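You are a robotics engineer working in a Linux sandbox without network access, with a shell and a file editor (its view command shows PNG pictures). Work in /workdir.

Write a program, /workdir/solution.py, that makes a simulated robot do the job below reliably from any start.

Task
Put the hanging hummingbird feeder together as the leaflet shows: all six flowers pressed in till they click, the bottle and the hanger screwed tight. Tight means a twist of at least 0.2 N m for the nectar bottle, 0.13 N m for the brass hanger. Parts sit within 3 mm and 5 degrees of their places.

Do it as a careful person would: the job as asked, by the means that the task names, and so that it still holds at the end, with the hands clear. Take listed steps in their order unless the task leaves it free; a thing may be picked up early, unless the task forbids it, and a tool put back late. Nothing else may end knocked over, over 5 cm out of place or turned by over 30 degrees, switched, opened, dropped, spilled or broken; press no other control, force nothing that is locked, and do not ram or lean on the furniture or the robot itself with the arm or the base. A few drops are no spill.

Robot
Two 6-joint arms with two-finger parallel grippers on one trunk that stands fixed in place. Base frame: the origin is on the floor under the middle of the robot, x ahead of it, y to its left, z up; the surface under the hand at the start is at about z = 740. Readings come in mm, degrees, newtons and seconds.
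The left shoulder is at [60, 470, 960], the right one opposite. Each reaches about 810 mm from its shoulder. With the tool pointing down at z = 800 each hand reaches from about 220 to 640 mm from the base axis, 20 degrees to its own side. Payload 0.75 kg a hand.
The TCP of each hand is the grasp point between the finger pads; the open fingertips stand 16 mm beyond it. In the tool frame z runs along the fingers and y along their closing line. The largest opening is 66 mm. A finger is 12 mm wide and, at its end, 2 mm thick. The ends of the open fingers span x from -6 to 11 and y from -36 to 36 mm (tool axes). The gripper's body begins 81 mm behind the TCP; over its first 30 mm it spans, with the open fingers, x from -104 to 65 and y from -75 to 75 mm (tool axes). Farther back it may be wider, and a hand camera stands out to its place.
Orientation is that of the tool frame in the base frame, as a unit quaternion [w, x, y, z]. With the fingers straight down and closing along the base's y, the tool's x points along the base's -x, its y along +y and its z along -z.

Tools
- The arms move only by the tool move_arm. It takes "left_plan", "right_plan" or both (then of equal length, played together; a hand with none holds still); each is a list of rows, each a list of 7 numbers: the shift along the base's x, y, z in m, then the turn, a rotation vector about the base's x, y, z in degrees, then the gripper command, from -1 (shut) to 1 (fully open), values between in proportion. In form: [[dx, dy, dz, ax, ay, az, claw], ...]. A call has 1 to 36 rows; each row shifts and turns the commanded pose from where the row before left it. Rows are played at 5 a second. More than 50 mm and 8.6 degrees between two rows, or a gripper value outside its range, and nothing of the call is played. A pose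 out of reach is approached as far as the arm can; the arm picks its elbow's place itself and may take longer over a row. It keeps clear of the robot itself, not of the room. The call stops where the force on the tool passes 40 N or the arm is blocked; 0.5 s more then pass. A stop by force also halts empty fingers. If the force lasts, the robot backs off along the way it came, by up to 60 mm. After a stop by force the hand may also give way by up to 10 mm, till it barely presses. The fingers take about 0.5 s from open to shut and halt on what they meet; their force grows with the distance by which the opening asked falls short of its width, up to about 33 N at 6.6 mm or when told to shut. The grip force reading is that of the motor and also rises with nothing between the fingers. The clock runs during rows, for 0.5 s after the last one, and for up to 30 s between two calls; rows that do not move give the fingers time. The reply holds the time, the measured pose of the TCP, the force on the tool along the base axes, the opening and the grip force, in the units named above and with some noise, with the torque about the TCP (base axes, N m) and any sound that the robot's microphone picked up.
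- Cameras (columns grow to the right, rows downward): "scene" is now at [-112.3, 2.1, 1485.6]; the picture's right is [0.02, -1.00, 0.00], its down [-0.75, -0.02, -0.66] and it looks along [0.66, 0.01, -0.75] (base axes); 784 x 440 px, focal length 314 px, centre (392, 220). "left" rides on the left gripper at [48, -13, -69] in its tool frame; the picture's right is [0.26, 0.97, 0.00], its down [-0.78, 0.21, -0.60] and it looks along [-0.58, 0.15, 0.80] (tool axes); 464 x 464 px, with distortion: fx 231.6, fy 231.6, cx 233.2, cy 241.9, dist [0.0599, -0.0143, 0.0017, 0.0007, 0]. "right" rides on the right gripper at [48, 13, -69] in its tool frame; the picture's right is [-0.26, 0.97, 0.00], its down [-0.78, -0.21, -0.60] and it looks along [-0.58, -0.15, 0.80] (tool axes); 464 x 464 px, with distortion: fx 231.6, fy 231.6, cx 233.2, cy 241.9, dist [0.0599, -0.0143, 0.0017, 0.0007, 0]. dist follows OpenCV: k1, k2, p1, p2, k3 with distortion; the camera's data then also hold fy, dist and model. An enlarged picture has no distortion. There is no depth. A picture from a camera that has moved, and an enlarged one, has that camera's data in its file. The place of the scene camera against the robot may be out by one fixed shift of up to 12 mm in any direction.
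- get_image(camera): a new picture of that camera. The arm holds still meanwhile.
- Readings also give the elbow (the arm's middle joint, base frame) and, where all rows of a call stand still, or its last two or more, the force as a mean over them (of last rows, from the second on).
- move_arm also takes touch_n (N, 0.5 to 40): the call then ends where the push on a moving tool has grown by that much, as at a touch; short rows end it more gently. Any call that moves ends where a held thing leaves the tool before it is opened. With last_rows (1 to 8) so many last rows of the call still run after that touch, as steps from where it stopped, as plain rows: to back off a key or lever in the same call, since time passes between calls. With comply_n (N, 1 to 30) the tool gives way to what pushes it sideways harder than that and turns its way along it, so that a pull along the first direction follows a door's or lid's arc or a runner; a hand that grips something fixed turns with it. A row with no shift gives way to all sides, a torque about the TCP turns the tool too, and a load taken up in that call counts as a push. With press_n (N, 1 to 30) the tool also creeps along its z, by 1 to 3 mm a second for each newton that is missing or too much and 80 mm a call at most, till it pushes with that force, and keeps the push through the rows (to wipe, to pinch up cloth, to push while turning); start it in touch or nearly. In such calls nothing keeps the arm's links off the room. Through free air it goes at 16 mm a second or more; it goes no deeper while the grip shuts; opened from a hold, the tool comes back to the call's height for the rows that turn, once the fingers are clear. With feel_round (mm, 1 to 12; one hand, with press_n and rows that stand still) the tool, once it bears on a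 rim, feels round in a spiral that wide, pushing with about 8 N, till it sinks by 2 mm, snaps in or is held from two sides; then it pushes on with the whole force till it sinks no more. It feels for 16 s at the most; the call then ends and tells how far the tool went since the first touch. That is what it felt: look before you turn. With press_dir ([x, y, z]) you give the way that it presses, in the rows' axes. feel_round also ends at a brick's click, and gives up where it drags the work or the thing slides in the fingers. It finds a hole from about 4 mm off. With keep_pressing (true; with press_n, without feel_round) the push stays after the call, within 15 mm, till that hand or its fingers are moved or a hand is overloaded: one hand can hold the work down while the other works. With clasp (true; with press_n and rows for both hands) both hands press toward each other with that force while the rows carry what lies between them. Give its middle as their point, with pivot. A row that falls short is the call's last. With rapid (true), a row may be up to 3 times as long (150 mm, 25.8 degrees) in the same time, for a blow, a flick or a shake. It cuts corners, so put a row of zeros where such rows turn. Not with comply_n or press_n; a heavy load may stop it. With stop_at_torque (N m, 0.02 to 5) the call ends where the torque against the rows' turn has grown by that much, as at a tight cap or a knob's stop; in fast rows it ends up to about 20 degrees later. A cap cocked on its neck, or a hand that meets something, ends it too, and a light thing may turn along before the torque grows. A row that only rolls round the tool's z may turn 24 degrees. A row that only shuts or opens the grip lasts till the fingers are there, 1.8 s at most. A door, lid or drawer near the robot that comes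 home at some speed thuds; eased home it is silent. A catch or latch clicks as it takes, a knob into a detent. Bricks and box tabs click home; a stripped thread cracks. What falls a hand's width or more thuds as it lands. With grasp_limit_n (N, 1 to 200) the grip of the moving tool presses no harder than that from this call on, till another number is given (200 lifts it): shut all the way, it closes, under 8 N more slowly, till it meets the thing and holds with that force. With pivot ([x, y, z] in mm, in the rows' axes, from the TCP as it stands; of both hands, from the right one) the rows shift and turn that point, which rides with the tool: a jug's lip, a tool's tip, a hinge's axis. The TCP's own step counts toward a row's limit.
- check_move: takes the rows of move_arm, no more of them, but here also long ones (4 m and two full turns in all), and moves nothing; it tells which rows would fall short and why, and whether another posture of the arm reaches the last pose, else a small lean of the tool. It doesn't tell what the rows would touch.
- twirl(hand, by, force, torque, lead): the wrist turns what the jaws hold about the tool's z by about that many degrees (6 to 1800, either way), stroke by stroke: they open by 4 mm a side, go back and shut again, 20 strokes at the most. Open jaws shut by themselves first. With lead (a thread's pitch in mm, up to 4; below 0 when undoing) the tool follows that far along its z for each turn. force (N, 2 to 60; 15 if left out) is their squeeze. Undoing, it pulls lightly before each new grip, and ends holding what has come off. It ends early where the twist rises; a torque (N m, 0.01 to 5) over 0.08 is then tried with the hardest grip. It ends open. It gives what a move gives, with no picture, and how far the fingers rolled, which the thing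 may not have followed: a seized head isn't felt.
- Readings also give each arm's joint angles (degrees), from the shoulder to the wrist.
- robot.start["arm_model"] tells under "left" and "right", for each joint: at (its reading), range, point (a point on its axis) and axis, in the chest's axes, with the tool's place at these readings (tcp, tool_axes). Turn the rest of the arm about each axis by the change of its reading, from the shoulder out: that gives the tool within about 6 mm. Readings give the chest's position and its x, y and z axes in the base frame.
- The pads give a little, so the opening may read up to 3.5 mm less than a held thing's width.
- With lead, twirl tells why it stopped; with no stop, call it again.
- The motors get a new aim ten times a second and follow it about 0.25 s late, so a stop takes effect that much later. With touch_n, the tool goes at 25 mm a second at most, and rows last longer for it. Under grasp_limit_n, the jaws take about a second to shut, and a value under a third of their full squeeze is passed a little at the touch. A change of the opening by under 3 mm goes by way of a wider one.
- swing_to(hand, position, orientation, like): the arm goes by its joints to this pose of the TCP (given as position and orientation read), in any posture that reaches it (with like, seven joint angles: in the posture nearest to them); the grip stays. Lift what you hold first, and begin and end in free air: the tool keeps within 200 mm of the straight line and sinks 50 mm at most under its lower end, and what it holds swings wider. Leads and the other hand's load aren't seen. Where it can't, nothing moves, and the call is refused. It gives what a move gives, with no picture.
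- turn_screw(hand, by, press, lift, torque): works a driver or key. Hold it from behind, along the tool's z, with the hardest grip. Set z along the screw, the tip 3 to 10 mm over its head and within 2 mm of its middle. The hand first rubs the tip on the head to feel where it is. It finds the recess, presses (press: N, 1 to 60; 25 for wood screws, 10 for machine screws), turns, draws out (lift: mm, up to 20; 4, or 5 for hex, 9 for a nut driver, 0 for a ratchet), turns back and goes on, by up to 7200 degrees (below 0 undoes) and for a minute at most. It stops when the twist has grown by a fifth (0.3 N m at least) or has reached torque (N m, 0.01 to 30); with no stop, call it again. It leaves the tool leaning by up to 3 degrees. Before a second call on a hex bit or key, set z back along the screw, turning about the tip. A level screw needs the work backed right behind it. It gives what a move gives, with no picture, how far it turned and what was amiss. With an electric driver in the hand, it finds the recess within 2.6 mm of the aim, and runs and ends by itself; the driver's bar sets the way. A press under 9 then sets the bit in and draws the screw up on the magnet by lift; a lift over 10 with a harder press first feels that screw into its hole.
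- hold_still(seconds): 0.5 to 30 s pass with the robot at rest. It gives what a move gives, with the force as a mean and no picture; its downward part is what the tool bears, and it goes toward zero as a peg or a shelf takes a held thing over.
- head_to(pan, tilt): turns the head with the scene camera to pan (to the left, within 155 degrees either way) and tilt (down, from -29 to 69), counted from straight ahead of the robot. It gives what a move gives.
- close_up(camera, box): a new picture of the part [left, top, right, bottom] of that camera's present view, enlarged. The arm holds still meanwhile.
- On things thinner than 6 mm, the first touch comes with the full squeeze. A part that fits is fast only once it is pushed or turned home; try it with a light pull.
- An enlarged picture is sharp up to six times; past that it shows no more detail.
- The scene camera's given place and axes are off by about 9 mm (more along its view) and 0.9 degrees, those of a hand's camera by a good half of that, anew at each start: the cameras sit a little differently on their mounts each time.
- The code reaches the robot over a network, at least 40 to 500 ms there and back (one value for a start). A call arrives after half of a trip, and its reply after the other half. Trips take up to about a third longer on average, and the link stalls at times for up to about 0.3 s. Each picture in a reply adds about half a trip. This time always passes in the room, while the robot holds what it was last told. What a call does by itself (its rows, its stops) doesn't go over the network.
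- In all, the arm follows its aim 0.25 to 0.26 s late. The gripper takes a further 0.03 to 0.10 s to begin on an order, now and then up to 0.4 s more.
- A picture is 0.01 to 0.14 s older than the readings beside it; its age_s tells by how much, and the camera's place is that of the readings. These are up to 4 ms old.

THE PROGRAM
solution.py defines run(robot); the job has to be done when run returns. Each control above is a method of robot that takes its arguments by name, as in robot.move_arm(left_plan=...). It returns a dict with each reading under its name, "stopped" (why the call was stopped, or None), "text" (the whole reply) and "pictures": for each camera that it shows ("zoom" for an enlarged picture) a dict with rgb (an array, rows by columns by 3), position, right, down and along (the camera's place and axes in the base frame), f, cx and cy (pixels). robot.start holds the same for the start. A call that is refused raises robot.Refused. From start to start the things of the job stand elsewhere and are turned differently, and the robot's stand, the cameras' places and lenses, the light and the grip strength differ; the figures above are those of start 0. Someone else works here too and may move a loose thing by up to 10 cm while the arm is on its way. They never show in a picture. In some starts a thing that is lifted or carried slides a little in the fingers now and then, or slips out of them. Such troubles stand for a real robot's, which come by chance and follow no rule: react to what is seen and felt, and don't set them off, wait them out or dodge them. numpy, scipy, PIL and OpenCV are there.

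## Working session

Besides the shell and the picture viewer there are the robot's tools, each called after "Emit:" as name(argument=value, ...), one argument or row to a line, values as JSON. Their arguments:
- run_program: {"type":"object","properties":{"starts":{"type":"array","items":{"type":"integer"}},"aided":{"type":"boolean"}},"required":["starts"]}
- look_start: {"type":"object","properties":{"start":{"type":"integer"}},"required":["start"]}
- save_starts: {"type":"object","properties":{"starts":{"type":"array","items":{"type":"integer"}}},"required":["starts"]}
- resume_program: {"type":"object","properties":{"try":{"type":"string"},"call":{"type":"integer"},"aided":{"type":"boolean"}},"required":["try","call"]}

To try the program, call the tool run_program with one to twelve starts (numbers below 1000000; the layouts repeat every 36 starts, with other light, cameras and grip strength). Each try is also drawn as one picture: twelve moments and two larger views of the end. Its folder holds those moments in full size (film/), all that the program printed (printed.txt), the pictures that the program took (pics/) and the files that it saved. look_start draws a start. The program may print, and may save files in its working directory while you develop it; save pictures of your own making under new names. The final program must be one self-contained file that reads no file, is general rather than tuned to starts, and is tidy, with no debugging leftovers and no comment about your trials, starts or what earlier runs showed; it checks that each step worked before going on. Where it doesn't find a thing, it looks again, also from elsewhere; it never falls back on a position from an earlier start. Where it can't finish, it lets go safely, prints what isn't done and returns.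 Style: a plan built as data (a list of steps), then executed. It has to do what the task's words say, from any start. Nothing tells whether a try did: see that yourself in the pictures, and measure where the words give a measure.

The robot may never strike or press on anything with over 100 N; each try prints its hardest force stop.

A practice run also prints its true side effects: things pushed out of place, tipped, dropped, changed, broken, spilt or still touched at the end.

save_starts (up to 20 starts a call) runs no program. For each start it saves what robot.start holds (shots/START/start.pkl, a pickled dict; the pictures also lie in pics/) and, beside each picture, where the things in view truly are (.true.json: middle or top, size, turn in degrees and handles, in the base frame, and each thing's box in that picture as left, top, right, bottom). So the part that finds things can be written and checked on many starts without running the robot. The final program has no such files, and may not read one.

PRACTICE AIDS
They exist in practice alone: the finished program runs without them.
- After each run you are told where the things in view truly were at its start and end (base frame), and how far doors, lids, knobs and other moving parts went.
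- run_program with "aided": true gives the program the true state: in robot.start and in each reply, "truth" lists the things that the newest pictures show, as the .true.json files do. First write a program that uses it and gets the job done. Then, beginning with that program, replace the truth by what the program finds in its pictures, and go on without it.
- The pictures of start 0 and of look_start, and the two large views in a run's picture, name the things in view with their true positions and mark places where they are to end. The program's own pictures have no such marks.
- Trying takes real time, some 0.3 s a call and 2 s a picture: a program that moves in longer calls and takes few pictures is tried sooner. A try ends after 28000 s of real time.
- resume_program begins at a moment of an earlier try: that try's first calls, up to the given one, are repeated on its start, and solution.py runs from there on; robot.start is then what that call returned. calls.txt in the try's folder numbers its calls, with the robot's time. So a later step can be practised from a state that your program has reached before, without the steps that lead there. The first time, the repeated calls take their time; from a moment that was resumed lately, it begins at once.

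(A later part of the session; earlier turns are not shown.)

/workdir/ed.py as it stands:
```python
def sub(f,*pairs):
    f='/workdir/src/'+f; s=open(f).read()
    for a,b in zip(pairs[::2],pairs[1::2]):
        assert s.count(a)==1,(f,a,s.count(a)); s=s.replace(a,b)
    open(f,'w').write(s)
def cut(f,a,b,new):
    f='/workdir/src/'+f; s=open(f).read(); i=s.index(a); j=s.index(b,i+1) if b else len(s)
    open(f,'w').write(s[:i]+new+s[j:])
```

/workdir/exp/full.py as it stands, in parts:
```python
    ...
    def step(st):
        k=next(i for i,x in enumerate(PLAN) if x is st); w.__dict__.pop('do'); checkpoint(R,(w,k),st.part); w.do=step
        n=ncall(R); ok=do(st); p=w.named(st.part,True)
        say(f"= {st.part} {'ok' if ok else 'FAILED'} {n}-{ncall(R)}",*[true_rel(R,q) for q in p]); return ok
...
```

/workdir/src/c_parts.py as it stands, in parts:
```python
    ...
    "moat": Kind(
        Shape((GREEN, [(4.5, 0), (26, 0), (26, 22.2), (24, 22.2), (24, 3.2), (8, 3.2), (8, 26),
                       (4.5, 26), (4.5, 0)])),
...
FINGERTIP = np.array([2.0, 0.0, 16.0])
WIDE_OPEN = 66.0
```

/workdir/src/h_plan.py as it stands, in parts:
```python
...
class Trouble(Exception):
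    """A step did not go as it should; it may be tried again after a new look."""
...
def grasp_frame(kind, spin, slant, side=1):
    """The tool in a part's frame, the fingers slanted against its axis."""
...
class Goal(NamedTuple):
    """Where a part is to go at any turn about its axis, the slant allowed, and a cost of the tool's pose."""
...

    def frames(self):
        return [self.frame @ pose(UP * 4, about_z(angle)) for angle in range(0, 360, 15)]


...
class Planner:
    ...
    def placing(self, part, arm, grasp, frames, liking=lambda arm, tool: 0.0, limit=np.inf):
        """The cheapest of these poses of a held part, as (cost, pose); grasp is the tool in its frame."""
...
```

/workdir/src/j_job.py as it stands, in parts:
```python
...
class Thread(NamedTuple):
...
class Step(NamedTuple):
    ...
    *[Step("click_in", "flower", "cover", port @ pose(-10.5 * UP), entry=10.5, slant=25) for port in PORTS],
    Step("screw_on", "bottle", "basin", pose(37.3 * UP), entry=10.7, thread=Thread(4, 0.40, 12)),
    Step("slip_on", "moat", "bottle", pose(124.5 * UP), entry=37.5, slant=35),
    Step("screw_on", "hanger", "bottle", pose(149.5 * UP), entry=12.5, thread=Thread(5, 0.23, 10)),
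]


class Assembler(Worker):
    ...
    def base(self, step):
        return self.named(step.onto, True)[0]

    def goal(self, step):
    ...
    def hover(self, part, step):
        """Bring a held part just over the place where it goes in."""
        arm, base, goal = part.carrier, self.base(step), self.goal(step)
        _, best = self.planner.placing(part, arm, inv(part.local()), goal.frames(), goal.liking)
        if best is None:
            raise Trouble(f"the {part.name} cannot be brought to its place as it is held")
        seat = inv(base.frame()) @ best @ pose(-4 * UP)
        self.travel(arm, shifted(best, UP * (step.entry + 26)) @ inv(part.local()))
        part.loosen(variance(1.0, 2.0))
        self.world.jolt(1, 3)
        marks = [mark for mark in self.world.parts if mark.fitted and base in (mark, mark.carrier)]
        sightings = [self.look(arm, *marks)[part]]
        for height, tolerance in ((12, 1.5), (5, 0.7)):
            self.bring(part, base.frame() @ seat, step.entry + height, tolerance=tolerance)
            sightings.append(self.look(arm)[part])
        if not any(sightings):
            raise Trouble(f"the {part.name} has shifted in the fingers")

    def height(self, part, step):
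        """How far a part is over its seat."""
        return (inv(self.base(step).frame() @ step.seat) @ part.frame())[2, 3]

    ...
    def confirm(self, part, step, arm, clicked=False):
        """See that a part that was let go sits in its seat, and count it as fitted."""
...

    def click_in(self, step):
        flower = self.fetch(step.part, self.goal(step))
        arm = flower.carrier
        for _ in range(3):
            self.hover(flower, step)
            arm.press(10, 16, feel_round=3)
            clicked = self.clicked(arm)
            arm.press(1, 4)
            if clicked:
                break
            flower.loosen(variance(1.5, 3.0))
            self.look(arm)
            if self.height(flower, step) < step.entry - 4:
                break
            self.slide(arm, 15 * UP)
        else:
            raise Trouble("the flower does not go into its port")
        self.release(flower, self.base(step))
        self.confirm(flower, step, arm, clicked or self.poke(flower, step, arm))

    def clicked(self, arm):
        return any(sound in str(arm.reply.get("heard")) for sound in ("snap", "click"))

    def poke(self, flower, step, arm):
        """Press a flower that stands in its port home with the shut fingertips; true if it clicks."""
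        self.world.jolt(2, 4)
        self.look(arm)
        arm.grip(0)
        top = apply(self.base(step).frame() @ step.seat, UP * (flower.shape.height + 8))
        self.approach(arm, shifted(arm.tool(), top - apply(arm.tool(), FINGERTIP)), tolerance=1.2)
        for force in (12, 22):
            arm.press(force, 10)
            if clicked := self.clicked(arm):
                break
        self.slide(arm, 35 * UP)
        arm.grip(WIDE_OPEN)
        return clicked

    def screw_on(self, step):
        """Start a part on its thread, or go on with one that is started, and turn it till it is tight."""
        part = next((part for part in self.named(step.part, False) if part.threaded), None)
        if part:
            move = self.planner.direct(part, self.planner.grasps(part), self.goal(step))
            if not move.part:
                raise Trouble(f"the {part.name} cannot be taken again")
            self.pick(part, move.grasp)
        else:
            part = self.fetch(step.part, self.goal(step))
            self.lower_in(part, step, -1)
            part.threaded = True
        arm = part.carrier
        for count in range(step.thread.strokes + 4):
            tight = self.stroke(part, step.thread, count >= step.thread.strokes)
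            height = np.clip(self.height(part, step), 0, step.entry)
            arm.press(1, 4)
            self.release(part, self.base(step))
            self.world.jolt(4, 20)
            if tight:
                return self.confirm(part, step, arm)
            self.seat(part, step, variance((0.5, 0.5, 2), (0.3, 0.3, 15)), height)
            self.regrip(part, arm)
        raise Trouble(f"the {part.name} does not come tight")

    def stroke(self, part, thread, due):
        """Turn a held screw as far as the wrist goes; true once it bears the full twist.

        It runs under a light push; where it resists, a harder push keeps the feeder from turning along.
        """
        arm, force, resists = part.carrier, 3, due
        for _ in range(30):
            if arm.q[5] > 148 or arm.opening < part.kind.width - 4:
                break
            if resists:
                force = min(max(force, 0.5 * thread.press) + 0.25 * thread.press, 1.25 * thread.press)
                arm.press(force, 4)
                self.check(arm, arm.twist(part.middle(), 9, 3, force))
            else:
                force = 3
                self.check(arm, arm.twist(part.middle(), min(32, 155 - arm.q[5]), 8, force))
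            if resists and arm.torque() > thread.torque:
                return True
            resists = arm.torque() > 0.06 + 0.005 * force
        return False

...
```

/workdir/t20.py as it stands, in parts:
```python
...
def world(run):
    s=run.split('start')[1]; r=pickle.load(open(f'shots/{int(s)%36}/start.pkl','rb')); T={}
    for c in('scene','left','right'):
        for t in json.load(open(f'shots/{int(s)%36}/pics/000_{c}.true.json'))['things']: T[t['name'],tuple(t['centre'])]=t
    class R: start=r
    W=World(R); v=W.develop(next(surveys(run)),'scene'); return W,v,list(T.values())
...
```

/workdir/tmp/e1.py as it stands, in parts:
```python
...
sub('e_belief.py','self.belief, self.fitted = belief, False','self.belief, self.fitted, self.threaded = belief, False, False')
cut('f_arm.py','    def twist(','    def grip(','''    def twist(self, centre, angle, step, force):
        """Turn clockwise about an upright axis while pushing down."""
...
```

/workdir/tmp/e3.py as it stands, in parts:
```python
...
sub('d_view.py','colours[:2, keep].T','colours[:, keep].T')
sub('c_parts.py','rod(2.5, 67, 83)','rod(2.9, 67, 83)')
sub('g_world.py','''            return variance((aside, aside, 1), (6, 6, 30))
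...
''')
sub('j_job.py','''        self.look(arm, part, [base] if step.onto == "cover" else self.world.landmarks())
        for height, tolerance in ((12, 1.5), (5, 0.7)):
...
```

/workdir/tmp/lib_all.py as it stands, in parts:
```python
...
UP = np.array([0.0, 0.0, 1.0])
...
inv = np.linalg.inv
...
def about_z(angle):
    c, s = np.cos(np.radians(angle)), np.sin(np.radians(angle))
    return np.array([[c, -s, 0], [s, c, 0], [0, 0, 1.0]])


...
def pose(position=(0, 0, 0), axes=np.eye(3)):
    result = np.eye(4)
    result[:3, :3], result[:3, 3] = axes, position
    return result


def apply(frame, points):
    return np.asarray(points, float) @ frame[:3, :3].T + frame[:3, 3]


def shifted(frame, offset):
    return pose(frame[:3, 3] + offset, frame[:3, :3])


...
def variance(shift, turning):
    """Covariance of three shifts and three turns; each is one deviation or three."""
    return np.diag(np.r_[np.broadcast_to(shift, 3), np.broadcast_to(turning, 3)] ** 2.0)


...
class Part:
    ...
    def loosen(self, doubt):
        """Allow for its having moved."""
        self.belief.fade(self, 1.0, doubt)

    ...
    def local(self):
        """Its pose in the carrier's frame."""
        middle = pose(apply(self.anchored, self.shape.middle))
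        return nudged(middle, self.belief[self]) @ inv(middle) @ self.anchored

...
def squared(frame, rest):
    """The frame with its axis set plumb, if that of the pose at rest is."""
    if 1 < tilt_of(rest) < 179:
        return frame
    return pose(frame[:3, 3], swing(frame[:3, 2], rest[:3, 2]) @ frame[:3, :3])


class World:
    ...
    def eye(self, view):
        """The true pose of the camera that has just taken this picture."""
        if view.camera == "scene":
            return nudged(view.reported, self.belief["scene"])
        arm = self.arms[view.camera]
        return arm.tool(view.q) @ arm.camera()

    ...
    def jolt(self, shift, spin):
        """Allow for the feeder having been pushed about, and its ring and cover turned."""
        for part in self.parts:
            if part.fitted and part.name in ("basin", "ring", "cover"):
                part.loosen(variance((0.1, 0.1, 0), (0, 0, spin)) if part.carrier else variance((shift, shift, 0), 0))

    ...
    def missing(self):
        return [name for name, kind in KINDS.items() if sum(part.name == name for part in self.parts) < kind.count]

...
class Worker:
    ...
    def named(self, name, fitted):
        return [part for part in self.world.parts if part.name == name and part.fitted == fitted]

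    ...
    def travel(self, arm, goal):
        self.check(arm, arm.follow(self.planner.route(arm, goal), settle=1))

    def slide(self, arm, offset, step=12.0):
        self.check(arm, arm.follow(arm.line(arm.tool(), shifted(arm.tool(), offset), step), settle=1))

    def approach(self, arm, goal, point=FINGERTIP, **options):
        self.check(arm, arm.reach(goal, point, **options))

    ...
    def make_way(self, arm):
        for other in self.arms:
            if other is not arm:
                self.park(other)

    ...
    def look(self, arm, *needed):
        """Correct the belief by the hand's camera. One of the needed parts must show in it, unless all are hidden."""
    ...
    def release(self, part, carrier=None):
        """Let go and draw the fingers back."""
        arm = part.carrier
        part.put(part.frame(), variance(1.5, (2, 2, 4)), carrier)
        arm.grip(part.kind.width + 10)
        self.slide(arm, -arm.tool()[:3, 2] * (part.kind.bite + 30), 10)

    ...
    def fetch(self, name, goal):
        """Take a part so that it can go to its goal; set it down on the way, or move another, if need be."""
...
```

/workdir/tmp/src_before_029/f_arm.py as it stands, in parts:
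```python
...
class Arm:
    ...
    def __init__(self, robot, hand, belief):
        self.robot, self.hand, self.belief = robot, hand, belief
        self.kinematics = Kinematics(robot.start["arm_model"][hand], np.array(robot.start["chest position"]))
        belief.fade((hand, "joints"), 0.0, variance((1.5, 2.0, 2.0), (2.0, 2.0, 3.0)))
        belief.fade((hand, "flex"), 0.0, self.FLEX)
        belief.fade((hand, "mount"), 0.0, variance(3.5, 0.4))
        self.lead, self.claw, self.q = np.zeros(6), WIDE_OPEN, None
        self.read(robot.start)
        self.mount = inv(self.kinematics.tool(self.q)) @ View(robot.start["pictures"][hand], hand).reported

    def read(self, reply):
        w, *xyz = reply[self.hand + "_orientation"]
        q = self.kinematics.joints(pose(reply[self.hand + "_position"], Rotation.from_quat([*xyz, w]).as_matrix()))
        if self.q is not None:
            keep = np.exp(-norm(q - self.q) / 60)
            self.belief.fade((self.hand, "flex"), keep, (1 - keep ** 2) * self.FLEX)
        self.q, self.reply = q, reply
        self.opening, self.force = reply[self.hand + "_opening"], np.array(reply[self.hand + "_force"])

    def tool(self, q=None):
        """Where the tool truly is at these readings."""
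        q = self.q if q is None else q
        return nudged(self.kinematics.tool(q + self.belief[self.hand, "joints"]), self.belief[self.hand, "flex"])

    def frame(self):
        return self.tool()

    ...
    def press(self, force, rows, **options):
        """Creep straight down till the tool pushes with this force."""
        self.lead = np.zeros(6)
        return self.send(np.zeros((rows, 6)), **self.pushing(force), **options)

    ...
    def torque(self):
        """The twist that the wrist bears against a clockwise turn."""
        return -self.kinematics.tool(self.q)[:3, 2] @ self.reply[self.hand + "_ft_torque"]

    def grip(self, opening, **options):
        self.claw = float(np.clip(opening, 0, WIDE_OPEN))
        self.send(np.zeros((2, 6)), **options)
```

View /workdir/tmp/m.png

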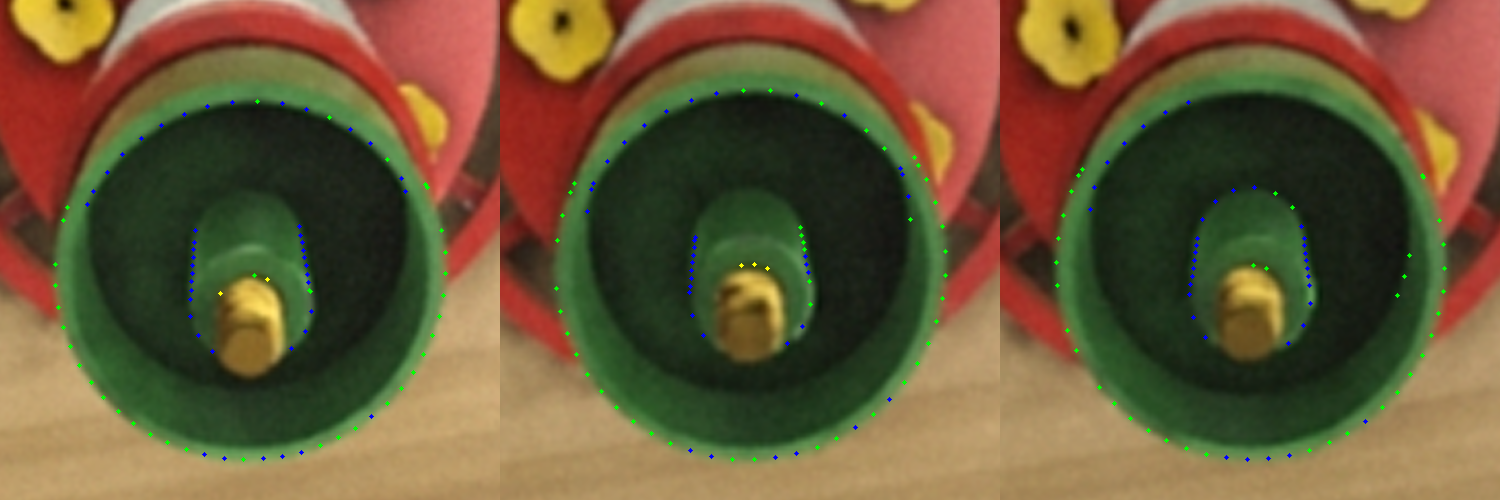

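```bash
cd /workdir && cat > tmp/e.py <<'EOF'
from ed import *
sub('c_parts.py', '(24, 3.2), (8, 3.2)', '(24, 7), (8, 7)')
sub('f_arm.py', 'self.lead, self.claw, self.q = np.zeros(6), WIDE_OPEN, None', 'self.lead, self.claw, self.q, self.clicks = np.zeros(6), WIDE_OPEN, None, 0',
'''        self.q, self.reply = q, reply
''', '''        self.q, self.reply, sounds = q, reply, str(reply.get("heard"))
        self.clicks += sounds.count("snap") + sounds.count("click") - sounds.count("pop")
''')
sub('h_plan.py', '''    def frames(self):
        return [self.frame @ pose(UP * 4, about_z(angle)) for angle in range(0, 360, 15)]
''', '''    def frames(self, height=4.0):
        return [self.frame @ pose(UP * height, about_z(angle)) for angle in range(0, 360, 15)]
''')
sub('j_job.py', 'Step("slip_on", "moat", "bottle", pose(124.5 * UP), entry=37.5, slant=35),', 'Step("slip_on", "moat", "bottle", pose(123.5 * UP), entry=38.5, slant=35),',
'''    Step("screw_on", "bottle",''', '''    Step("press_home", "flower", "cover"),
    Step("screw_on", "bottle",''', '''thread=Thread(5, 0.23, 10)),
''', '''thread=Thread(5, 0.23, 10)),
    Step("press_home", "flower", "cover"),
''', '''        _, best = self.planner.placing(part, arm, inv(part.local()), goal.frames(), goal.liking)
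        if best is None:
            raise Trouble(f"the {part.name} cannot be brought to its place as it is held")
        seat = inv(base.frame()) @ best @ pose(-4 * UP)
        self.travel(arm, shifted(best, UP * (step.entry + 26)) @ inv(part.local()))
''', '''        for spare in (4, 9):
            _, best = self.planner.placing(part, arm, inv(part.local()), goal.frames(spare), goal.liking)
            if best is not None:
                break
        else:
            raise Trouble(f"the {part.name} cannot be brought to its place as it is held")
        seat = inv(base.frame()) @ best @ pose(-spare * UP)
        self.travel(arm, shifted(base.frame() @ seat, UP * (step.entry + 30)) @ inv(part.local()))
''', '''            if resists and arm.torque() > thread.torque:
''', '''            if arm.torque() > thread.torque + (0 if resists else 0.15):
''')
cut('j_job.py', '    def click_in(self, step):', '    def screw_on(self, step):', '''    def click_in(self, step):
        flower = self.fetch(step.part, self.goal(step))
        arm, before = flower.carrier, self.clicks()
        for _ in range(3):
            self.hover(flower, step)
            arm.press(10, 16, feel_round=3)
            clicked = self.clicks() > before
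            arm.press(1, 4)
            if clicked:
                break
            flower.loosen(variance(1.5, 3.0))
            self.look(arm)
            if self.height(flower, step) < step.entry - 4:
                break
            self.slide(arm, 15 * UP)
        else:
            raise Trouble("the flower does not go into its port")
        self.release(flower, self.base(step))
        for _ in range(2):
            if self.clicks() <= before:
                self.poke(flower, arm)
        self.confirm(flower, step, arm, self.clicks() > before)

    def clicks(self):
        """How many flowers were heard to click in, less those heard to pop out again."""
        return sum(arm.clicks for arm in self.arms)

    def poke(self, flower, arm):
        """Press on a flower that stands in its port with the shut fingertips, harder if it does not click."""
        before, frames = self.clicks(), Goal(squared(flower.frame(), np.eye(4)), 0).frames(14)
        grasps = [grasp_frame(flower.kind, 0, slant) for slant in (0, 24, -24, 39, -39)]
        (cost, frame), grasp = min(((self.planner.placing(flower, arm, grasp, frames), grasp) for grasp in grasps),
                                   key=lambda option: option[0][0])
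        if cost == np.inf:
            return
        self.make_way(arm)
        arm.claw = WIDE_OPEN
        self.travel(arm, shifted(frame @ grasp, 25 * UP))
        self.world.jolt(2, 4)
        self.look(arm)
        arm.grip(0)
        top = apply(flower.frame(), UP * flower.shape.height) + 8 * UP
        self.approach(arm, shifted(arm.tool(), top - apply(arm.tool(), FINGERTIP)), tolerance=1.2)
        for force in (12, 22):
            if self.clicks() <= before:
                arm.press(force, 10)
        arm.press(1, 4)
        self.slide(arm, 40 * UP)
        arm.grip(WIDE_OPEN)

    def press_home(self, step):
        """Press the flowers again, one by one, for as long as a click is missing."""
        flowers, arm = self.named(step.part, True), self.planner.fitter
        for flower in flowers:
            if self.clicks() < len(flowers):
                self.poke(flower, arm)
        arm.clicks += len(flowers) - self.clicks()

''')
EOF
PYTHONPATH=. python3 tmp/e.py && python3 mk.py exp/trace.py exp/full.py && python3 -c "import dv"; python3 sn.py 030_3:500:moat 030_3:515:moat | cut -c1-220; grep CHECKPOINT runs/030_start16/trace.txt | tr '\n' ' '; grep CHECKPOINT runs/030_start17/trace.txt | tr '\n' ' '
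```

```text
030_3:500:moat sd [ 1.96  1.96  3.84  2.92  2.92 21.95] reach 4.4 guess [-0. -0.  0.] fit [ 0.01 -0.63 -2.32  0.68 -0.97  0.06] sup 0.79 34
  -> True True
030_3:515:moat sd [ 2.56  2.85  2.23  2.52  1.8  21.83] reach 4.4 guess [-0. -0.  0.] fit [ 0.22 -0.76 -2.45  0.25 -0.68  0.47] sup 0.82 32
  -> True True
CHECKPOINT 0 basin CHECKPOINT 45 ring CHECKPOINT 72 cover CHECKPOINT 96 flower CHECKPOINT 121 flower CHECKPOINT 149 flower CHECKPOINT 178 flower CHECKPOINT 231 flower CHECKPOINT 298 flower CHECKPOINT 353 bottle CHECKPOINT 496 moat CHECKPOINT 541 hanger CHECKPOINT 0 basin CHECKPOINT 42 ring CHECKPOINT 71 cover CHECKPOINT 98 flower CHECKPOINT 139 flower CHECKPOINT 188 flower CHECKPOINT 241 flower CHECKPOINT 301 flower CHECKPOINT 349 flower CHECKPOINT 401 bottle CHECKPOINT 517 moat CHECKPOINT 540 hanger 
```

```bash
cd /workdir; ls; wc -l src/*.py; cat mk.py; cat exp/trace.py; cat exp/full.py
```

```text
an1.py
an2.py
an3.py
an4.py
an5.py
dev.py
dv.py
ed.py
exams.py
exp
f1.py
f2.py
f3.py
f4.py
f5.py
fitshape.py
lk.py
mk.py
montage.py
pics
runs
sc.sh
shots
show.sh
sn.py
solution.py
src
start0
sum.sh
t1.py
t10.py
t11.py
t12.py
t13.py
t14.py
t15.py
t16.py
t17.py
t18.py
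t19.py
t2.py
t20.py
t21.py
t22.py
t23.py
t24.py
t3.py
t4.py
t5.py
t6.py
t7.py
t8.py
t9.py
tmp
tr.sh
tv.sh
   146 src/a_geom.py
   104 src/b_shape.py
    62 src/c_parts.py
   246 src/d_view.py
   104 src/e_belief.py
   144 src/f_arm.py
   436 src/g_world.py
   314 src/h_plan.py
   240 src/i_skills.py
   326 src/j_job.py
  2122 total
import glob,sys
def source(upto='z'): return ''.join(open(f).read() for f in sorted(glob.glob('/workdir/src/*.py')) if f.split('/')[-1][0]<=upto)
if __name__=='__main__':
    s=source()
    for f in sys.argv[1:]: s+='\n\n'+open(f).read()
    open('/workdir/solution.py','w').write(s)
import io, copy, gzip, pickle, time, sys, traceback, os, json
class Rec:
    def __init__(s,robot):
        s.robot=robot; s.start=robot.start; s.Refused=robot.Refused; s.log=[('start',{},dict(robot.start))]; s.truth=[]; s.base=0
    def __getattr__(s,n):
        if n.startswith('__'): raise AttributeError(n)
        def f(**k):
            r=getattr(s.robot,n)(**k); s.log.append((n,k,{x:y for x,y in r.items() if x!='pictures'}))
            t=r.get('truth')
            if t: s.truth=t['things'] if isinstance(t,dict) else t
            return r
        return f
    def __getstate__(s): return {}
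    def __setstate__(s,d): pass
OUT=open('trace.txt','w')
def say(*a): print(*a,file=OUT,flush=True)
def r1(a,n=1): return str(np.round(a,n).tolist()).replace(', ',',')
def truth_miss(R,p):
    T=[t for t in R.truth if p.name in t['name'].split()]
    if not T: return ''
    t=min(T,key=lambda t:norm(p.middle()-t['centre']))
    return f"{r1(p.middle()-t['centre'])} tilt {tilt_of(p.frame()):.1f}/{t['tilt']}"
SHOTS=[]
def overlay_(v,items):
    im=np.clip(v.rgb,0,255).astype(np.uint8)[:,:,::-1].copy()
    for sh,fr in items:
        if apply(fr,sh.middle)[2]<20: continue
        P,n,s=v.outline(sh,fr,[i for i in items if i[1] is not fr])
        for u in v.project(apply(fr,P)): cv2.circle(im,tuple(np.round(u*16).astype(int)),10,(255,0,0),-1,cv2.LINE_AA,4)
    return im
def ncall(R): return R.base+len(R.log)-1
def install(R):
    obs=World.observe
    def observe(W,view,*a,**k):
        n=ncall(R); before=io.BytesIO(); Pk(before).dump(W)
        r=obs(W,view,*a,**k)
        if view.camera!='scene' and any(x is not None and not x and p.name!='basin' and norm(p.middle()-W.arms[view.camera].tool()[:3,3])<p.shape.extent+45 for p,x in r.items()):
            v=copy.copy(view); v.rgb=np.round(view.rgb/W.gains[view.camera]).astype(np.uint8)
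            with gzip.open(f'snap{n}.gz','wb',3) as f: f.write(before.getvalue()); Pk(f).dump(v)
        say(f'  look#{n} {view.camera[0]}',' '.join((p.name[:3].upper() if x else p.name[:3])+('*' if isinstance(p.carrier,Arm) else '') for p,x in r.items() if x is not None))
        near=[p for p,x in r.items() if x is not None and (view.camera=='scene' or norm(p.middle()-W.arms[view.camera].tool()[:3,3])<p.shape.extent+75)]
        if R.truth and near: say('      ',' | '.join(f'{p.name[:3]} {truth_miss(R,p)}' for p in near[:4]))
        im=overlay_(view,W.things(view)); cv2.putText(im,str(n),(4,18),0,.6,(255,255,255),2); cv2.imwrite(f'look{n:04d}.jpg',im,[1,80])
        return r
    World.observe=observe
    rec=World.reconsider
    def reconsider(W,view,p):
        t0=tilt_of(p.frame()); cand=W.candidates; Q=[]
        def c(*a):
            for x in cand(*a): Q.append(f"{a[2]}:{x[0]*x[2].support**2:.2f}"); yield x
        W.candidates=c; r=rec(W,view,p); del W.candidates
        say(f'  EXAM#{ncall(R)} {r} was {t0:.0f}',*Q,'->',truth_miss(R,p))
        im=overlay_(view,W.things(view)); cv2.putText(im,str(ncall(R)),(4,18),0,.6,(255,255,255),2); cv2.imwrite(f'look{ncall(R):04d}.jpg',im,[1,80])
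        return r
    World.reconsider=reconsider
    read=Arm.read
    def rd(a,reply):
        read(a,reply)
        if len(R.log)>1:
            n,k,_=R.log[-1]; o={x:y for x,y in k.items() if not x.endswith('_plan') and x not in('press_dir','hand')}
            ex=extra(R)
            say(f"    #{ncall(R)} {n[:5]} {a.hand[0]} rows {len(k.get(a.hand+'_plan',[]))} {o or ''} tcp {r1(a.tool()[:3,3])} F {r1(a.force,0)} T {a.torque():.2f} open {a.opening} {ex or ''}")
    Arm.read=rd
    for cls in Worker.__subclasses__()+[Worker]:
      for name,f in list(vars(cls).items()):
        if callable(f) and not name.startswith('_') and name not in('named','look','approach','travel','bring','make_way','slide','park','held','grips','check','base','goal','seat','height','clicked','do','work','carry_out','lift','search','turned_along','clear_site','keep_site','fetch'):
            def wrapf(f,name):
                def g(self,*a,**k):
                    say(f'{name}',*[x.name if isinstance(x,(Part,)) else f'{x.arm.hand} spin {x.spin:.0f} slant {x.slant:.0f} cost {x.cost:.0f}' if isinstance(x,Grasp) else x.hand if isinstance(x,Arm) else x.part if isinstance(x,Step) and len(a)==1 else '' for x in a],f'@{ncall(R)} cpu {time.process_time():.0f}')
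                    try: return f(self,*a,**k)
                    except Trouble as e:
                        if not hasattr(e,'said'): say(f'= TROUBLE @{ncall(R)} in {name}:',e.args[0][:150]); e.said=1
                        raise
                return g
            if not isinstance(vars(cls)[name],(staticmethod,classmethod)): setattr(cls,name,wrapf(f,name))
class Pk(pickle.Pickler):
    def persistent_id(s,o):
        if isinstance(o,Rec): return 'robot'
        for n,k in KINDS.items():
            if o is k: return 'kind:'+n
            if o is k.shape: return 'shape:'+n
        if isinstance(o,type) and o.__name__ in globals() and globals()[o.__name__] is o and o.__module__==Arm.__module__: return 'class:'+o.__name__
def checkpoint(R,obj,tag=''):
    with open(f'state{ncall(R)}.pkl','wb') as f: Pk(f).dump(obj)
    say('CHECKPOINT',ncall(R),tag)
def restore(R,path):
    class U(pickle.Unpickler):
        def persistent_load(s,i):
            if i=='robot': return R
            a,b=i.split(':'); return KINDS[b] if a=='kind' else KINDS[b].shape if a=='shape' else globals()[b]
    R.base=int(path.split('state')[-1][:-4]); return U(open(path,'rb')).load()
def finish(R): pickle.dump(dict(log=R.log),open('log.pkl','wb'))

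def tr(R,*names):
    return ' | '.join(f"{t['name'].split()[-1][:3]} {r1(t['centre'],0)} y{t['yaw']:.0f} t{t['tilt']}" for t in R.truth if any(n in t['name'].split() for n in names))
def extra(R): return ' '.join(l for l in R.log[-1][2]['text'].split('\n') if not l.startswith(('left_','right_','left j','right j','chest','head','time','truth','stops so'))).replace('; the commanded pose is now the measured one','').replace('the left tool went since the first touch','went').replace(' (left hand)','')[:300]

def extra(R): return ' '.join(l for l in R.log[-1][2]['text'].split('\n') if not l.startswith(('left_','right_','left j','right j','chest','head','time','truth','stops so'))).replace('; the commanded pose is now the measured one','').replace('tool went since the first touch','went').replace(' (left hand)','').replace(' (right hand)','')[:170]
RESUME=None
def true_rel(R,p):
    T=[t for t in R.truth if p.name in t['name'].split()]; B=[t for t in R.truth if 'basin' in t['name'] or 'cover' in t['name'] and p.name not in('cover','ring','basin')]
    if not T or not B: return '?'
    t=min(T,key=lambda t:norm(p.middle()-t['centre'])); d=np.array(t['centre'])-B[0]['centre']
    return f"r{norm(d[:2]):.0f}z{t['centre'][2]:.0f}t{t['tilt']}"
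def run(robot):
    R=Rec(robot); install(R); first=0
    if RESUME:
        w,first=restore(R,RESUME)
        for a in w.arms: a.reply=robot.start
    else: w=Assembler(R)
    do=w.do; h=Assembler.height
    def height(s,p,st):
        v=h(s,p,st); say(f'   height {v:.1f} entry {st.entry} true {true_rel(R,p)}'); return v
    Assembler.height=height
    def rel():
        y={t['name'].split()[-1]:t['yaw'] for t in R.truth}; return f"rel {(y.get('bottle',0)-y.get('basin',0))%360:.0f}/{(y.get('hanger',0)-y.get('bottle',0))%360:.0f}"
    tw=Arm.twist
    def twist(a,*x): r=tw(a,*x); say('     twist',f'{x[3]:.0f} {a.torque():.2f}',rel()); return r
    Arm.twist=twist
    cf=Assembler.confirm
    def confirm(s,p,*x):
        if p.kind.screwed: say('     after',rel())
        return cf(s,p,*x)
    Assembler.confirm=confirm
    def step(st):
        k=next(i for i,x in enumerate(PLAN) if x is st); w.__dict__.pop('do'); checkpoint(R,(w,k),st.part); w.do=step
        n=ncall(R); ok=do(st); p=w.named(st.part,True)
        say(f"= {st.part} {'ok' if ok else 'FAILED'} {n}-{ncall(R)}",*[true_rel(R,q) for q in p]); return ok
    w.do=step
    try: say('= left',[s.part for s in w.work(PLAN[first:])],f'cpu {time.process_time():.0f}')
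    except Exception: say('= CRASH',traceback.format_exc()[-900:].replace('\n','\n= '))
```

```bash
cd /workdir; cat src/j_job.py
```

```text
# ------------------------------------------------------------------- the job

class Thread(NamedTuple):
    strokes: int   # about how many of the wrist it takes
    torque: float  # N m to tighten to, with a margin over what counts as tight
    press: float   # N that keep the feeder from turning along


class Step(NamedTuple):
    action: str
    part: str
    onto: str = "table"
    seat: np.ndarray = np.eye(4)  # the part's final pose in the frame of what it goes onto
    entry: float = 0.0            # the height over the seat at which the two first meet
    slant: float = 0.0            # how far the fingers may slant against its axis
    thread: Thread = None


PLAN = [
    Step("stand", "basin", slant=50),
    Step("slip_on", "ring", "basin", pose(12 * UP), entry=20, slant=35),
    Step("slip_on", "cover", "basin", pose(32 * UP), entry=16, slant=45),
    *[Step("click_in", "flower", "cover", port @ pose(-10.5 * UP), entry=10.5, slant=25) for port in PORTS],
    Step("press_home", "flower", "cover"),
    Step("screw_on", "bottle", "basin", pose(37.3 * UP), entry=10.7, thread=Thread(4, 0.40, 12)),
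    Step("slip_on", "moat", "bottle", pose(123.5 * UP), entry=38.5, slant=35),
    Step("screw_on", "hanger", "bottle", pose(149.5 * UP), entry=12.5, thread=Thread(5, 0.23, 10)),
    Step("press_home", "flower", "cover"),
]


class Assembler(Worker):
    """The actions that the plan is made of."""

    ATTEMPTS = 8

    def base(self, step):
        return self.named(step.onto, True)[0]

    def goal(self, step):
        base = self.base(step)
        seat = base.frame() @ step.seat

        def liking(arm, tool):
            """A screw wants the wrist wound back, a flower the camera turned to the cover."""
            if step.thread:
                return 0.2 * (arm.kinematics.joints(tool)[5] + 170)
            return 0.2 * (norm(step.seat[:2, 3]) + tool[:2, 0] @ (base.frame() - seat)[:2, 3])

        return Goal(seat, step.slant, liking)

    def clear_site(self):
        """Move small parts out of the place that the ring will take."""
        for part in list(self.world.parts):
            if not part.fitted and part.shape.radius < 30 and self.planner.in_the_way(part, self.planner.site[None]):
                self.let_go()
                move = self.planner.relay(part, self.planner.grasps(self.examine(part)))
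                if move.part:
                    self.carry_out(move)

    def keep_site(self):
        """Follow a feeder that was moved; a basin that is still bare is stood anew."""
        fitted = [part for part in self.world.parts if part.fitted]
        if len(fitted) < 2 and all(norm((part.middle() - self.planner.site)[:2]) > 30 for part in fitted):
            self.let_go()
            self.stand(PLAN[0])
        self.planner.site = self.named("basin", True)[0].frame()[:3, 3]
        if len(fitted) < 2:
            self.clear_site()

    def hover(self, part, step):
        """Bring a held part just over the place where it goes in."""
        arm, base, goal = part.carrier, self.base(step), self.goal(step)
        for spare in (4, 9):
            _, best = self.planner.placing(part, arm, inv(part.local()), goal.frames(spare), goal.liking)
            if best is not None:
                break
        else:
            raise Trouble(f"the {part.name} cannot be brought to its place as it is held")
        seat = inv(base.frame()) @ best @ pose(-spare * UP)
        self.travel(arm, shifted(base.frame() @ seat, UP * (step.entry + 30)) @ inv(part.local()))
        part.loosen(variance(1.0, 2.0))
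        self.world.jolt(1, 3)
        marks = [mark for mark in self.world.parts if mark.fitted and base in (mark, mark.carrier)]
        sightings = [self.look(arm, *marks)[part]]
        for height, tolerance in ((12, 1.5), (5, 0.7)):
            self.bring(part, base.frame() @ seat, step.entry + height, tolerance=tolerance)
            sightings.append(self.look(arm)[part])
        if not any(sightings):
            raise Trouble(f"the {part.name} has shifted in the fingers")

    def height(self, part, step):
        """How far a part is over its seat."""
        return (inv(self.base(step).frame() @ step.seat) @ part.frame())[2, 3]

    def lower_in(self, part, step, depth):
        """Lower a held part till it is so deep in; feel round for the way if it bears on the rim."""
        arm = part.carrier
        for _ in range(3):
            self.hover(part, step)
            arm.press(3, min(36, int(12 + step.entry / 1.5)))
            if self.height(part, step) > step.entry - max(depth, 4):
                arm.press(5, 36, feel_round=3)
            part.loosen(variance(1.0, 2.0))
            self.look(arm)
            if -7 < self.height(part, step) < step.entry - depth:
                return
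            self.slide(arm, 15 * UP)
        raise Trouble(f"the {part.name} does not go onto the {step.onto}")

    def seat(self, part, step, doubt, height=0.0):
        """Take a part to be in line with its seat, at the turn that it has."""
        place = self.base(step).frame() @ step.seat
        yaw = heading((inv(place) @ part.frame())[:3, 0])
        part.put(place @ pose(UP * height, about_z(yaw)), doubt, self.base(step))

    def confirm(self, part, step, arm, clicked=False):
        """See that a part that was let go sits in its seat, and count it as fitted."""
        self.seat(part, step, variance((1, 1, 2.5), (0.5, 0.5, 40) if step.thread else (2, 2, 15)))
        self.world.jolt(2, 4)
        self.look(arm, *[part] * (not clicked))
        slant = angle_between(part.frame()[:3, 2], self.base(step).frame()[:3, 2])
        if not clicked and (self.height(part, step) > 3.5 or slant > 4.5 + 20 / part.shape.radius):
            raise Trouble(f"the {part.name} does not sit in its place")
        self.seat(part, step, variance((0.4, 0.4, 0.1), (0.05, 0.05, 4)))
        part.fitted = True

    # actions

    def stand(self, step):
        """Stand the basin where there is room and where one hand can do all the fitting."""
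        for basin in self.named(step.part, True):
            basin.fitted = False
        basin = self.search(step.part)[0]
        self.planner.choose_site(basin)
        self.clear_site()
        if norm((basin.frame()[:3, 3] - self.planner.site)[:2]) > 8:
            goal = Goal(pose(self.planner.site), step.slant)
            basin = self.fetch(step.part, goal)
            _, frame = self.planner.placing(basin, basin.carrier, inv(basin.local()), goal.frames())
            if frame is None:
                raise Trouble("the basin cannot be brought to its place as it is held")
            self.set_down(basin, frame)
        foot = basin.frame()[:3, 3]
        basin.put(pose((*foot[:2], *self.world.floor(foot[None]))), variance((2, 2, 0.1), (0.05, 0.05, 0)))
        basin.fitted = True

    def slip_on(self, step):
        self.keep_site()
        part = self.fetch(step.part, self.goal(step))
        arm = part.carrier
        self.lower_in(part, step, 7)
        arm.press(1, 4)
        self.release(part, self.base(step))
        self.confirm(part, step, arm)

    def click_in(self, step):
        flower = self.fetch(step.part, self.goal(step))
        arm, before = flower.carrier, self.clicks()
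        for _ in range(3):
            self.hover(flower, step)
            arm.press(10, 16, feel_round=3)
            clicked = self.clicks() > before
            arm.press(1, 4)
            if clicked:
                break
            flower.loosen(variance(1.5, 3.0))
            self.look(arm)
            if self.height(flower, step) < step.entry - 4:
                break
            self.slide(arm, 15 * UP)
        else:
            raise Trouble("the flower does not go into its port")
        self.release(flower, self.base(step))
        for _ in range(2):
            if self.clicks() <= before:
                self.poke(flower, arm)
        self.confirm(flower, step, arm, self.clicks() > before)

    def clicks(self):
        """How many flowers were heard to click in, less those heard to pop out again."""
        return sum(arm.clicks for arm in self.arms)

    def poke(self, flower, arm):
        """Press on a flower that stands in its port with the shut fingertips, harder if it does not click."""
        before, frames = self.clicks(), Goal(squared(flower.frame(), np.eye(4)), 0).frames(14)
        grasps = [grasp_frame(flower.kind, 0, slant) for slant in (0, 24, -24, 39, -39)]
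        (cost, frame), grasp = min(((self.planner.placing(flower, arm, grasp, frames), grasp) for grasp in grasps),
                                   key=lambda option: option[0][0])
        if cost == np.inf:
            return
        self.make_way(arm)
        arm.claw = WIDE_OPEN
        self.travel(arm, shifted(frame @ grasp, 25 * UP))
        self.world.jolt(2, 4)
        self.look(arm)
        arm.grip(0)
        top = apply(flower.frame(), UP * flower.shape.height) + 8 * UP
        self.approach(arm, shifted(arm.tool(), top - apply(arm.tool(), FINGERTIP)), tolerance=1.2)
        for force in (12, 22):
            if self.clicks() <= before:
                arm.press(force, 10)
        arm.press(1, 4)
        self.slide(arm, 40 * UP)
        arm.grip(WIDE_OPEN)

    def press_home(self, step):
        """Press the flowers again, one by one, for as long as a click is missing."""
        flowers, arm = self.named(step.part, True), self.planner.fitter
        for flower in flowers:
            if self.clicks() < len(flowers):
                self.poke(flower, arm)
        arm.clicks += len(flowers) - self.clicks()

    def screw_on(self, step):
        """Start a part on its thread, or go on with one that is started, and turn it till it is tight."""
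        part = next((part for part in self.named(step.part, False) if part.threaded), None)
        if part:
            move = self.planner.direct(part, self.planner.grasps(part), self.goal(step))
            if not move.part:
                raise Trouble(f"the {part.name} cannot be taken again")
            self.pick(part, move.grasp)
        else:
            part = self.fetch(step.part, self.goal(step))
            self.lower_in(part, step, -1)
            part.threaded = True
        arm = part.carrier
        for count in range(step.thread.strokes + 4):
            tight = self.stroke(part, step.thread, count >= step.thread.strokes)
            height = np.clip(self.height(part, step), 0, step.entry)
            arm.press(1, 4)
            self.release(part, self.base(step))
            self.world.jolt(4, 20)
            if tight:
                return self.confirm(part, step, arm)
            self.seat(part, step, variance((0.5, 0.5, 2), (0.3, 0.3, 15)), height)
            self.regrip(part, arm)
        raise Trouble(f"the {part.name} does not come tight")

    def stroke(self, part, thread, due):
        """Turn a held screw as far as the wrist goes; true once it bears the full twist.

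        It runs under a light push; where it resists, a harder push keeps the feeder from turning along.
        """
        arm, force, resists = part.carrier, 3, due
        for _ in range(30):
            if arm.q[5] > 148 or arm.opening < part.kind.width - 4:
                break
            if resists:
                force = min(max(force, 0.5 * thread.press) + 0.25 * thread.press, 1.25 * thread.press)
                arm.press(force, 4)
                self.check(arm, arm.twist(part.middle(), 9, 3, force))
            else:
                force = 3
                self.check(arm, arm.twist(part.middle(), min(32, 155 - arm.q[5]), 8, force))
            if arm.torque() > thread.torque + (0 if resists else 0.15):
                return True
            resists = arm.torque() > 0.06 + 0.005 * force
        return False

    def regrip(self, part, arm):
        """Wind the wrist back and take hold again."""
        arm.claw = WIDE_OPEN
        self.check(arm, arm.follow(arm.arc(arm.q, np.r_[arm.q[:5], -155]), settle=1))
        self.look(arm, part)
        spin = heading(-(inv(part.frame()) @ arm.tool())[:3, 0])
        opening = min(WIDE_OPEN, part.kind.width + 12)
        self.pick(part, Grasp(0, arm, grasp_frame(part.kind, spin, 0), spin, 0, 1, opening), standoff=0)

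    # running the plan

    def allow_for_drop(self, step):
        """A part that went missing may have fallen into its seat; the next survey keeps it only if it shows there."""
        if step.part in self.world.missing() and self.named(step.onto, True):
            base, doubt = self.base(step), variance((3, 3, 6), (6, 6, 30))
            part = Part(step.part, self.world.belief, base.frame() @ step.seat @ pose(5 * UP), doubt, base)
            part.threaded = bool(step.thread)
            self.world.parts.append(part)

    def recover(self, step, trouble):
        """Free the hands, unless only the feeder was lost from sight, and take a fresh look at everything."""
        for part in trouble.args[1:]:
            if part in self.world.parts and not part.carrier and not part.fitted:
                self.world.refuted.append((part.kind, part.frame()))
                self.world.parts.remove(part)
        if not (any(part.fitted for part in trouble.args[1:]) and self.survey()):
            self.let_go()
            self.allow_for_drop(step)
            if not self.survey() and len(self.world.landmarks()) == 1:
                self.world.parts.remove(*self.world.landmarks())

    def do(self, step):
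        trouble = Trouble("")
        for attempt in range(self.ATTEMPTS):
            try:
                if attempt:
                    self.recover(step, trouble)
                if not self.world.parts:
                    self.survey()
                getattr(self, step.action)(step)
                return True
            except Trouble as error:
                trouble = error
            except (self.robot.Refused, ValueError, IndexError) as error:
                trouble = Trouble(repr(error))
            print(f"{step.part} onto {step.onto}:", trouble.args[0])
        return False

    def work(self, plan):
        """Do the steps in order; gives those that are left."""
        left = list(itertools.dropwhile(self.do, plan))
        with contextlib.suppress(Trouble):
            self.let_go()
            for arm in self.arms:
                self.park(arm)
        return left


def run(robot):
    left = Assembler(robot).work(PLAN)
    if left:
        print("Not done:", ", ".join(f"{step.part} onto {step.onto}" for step in left))
    else:
        print("The feeder is put together.")
```

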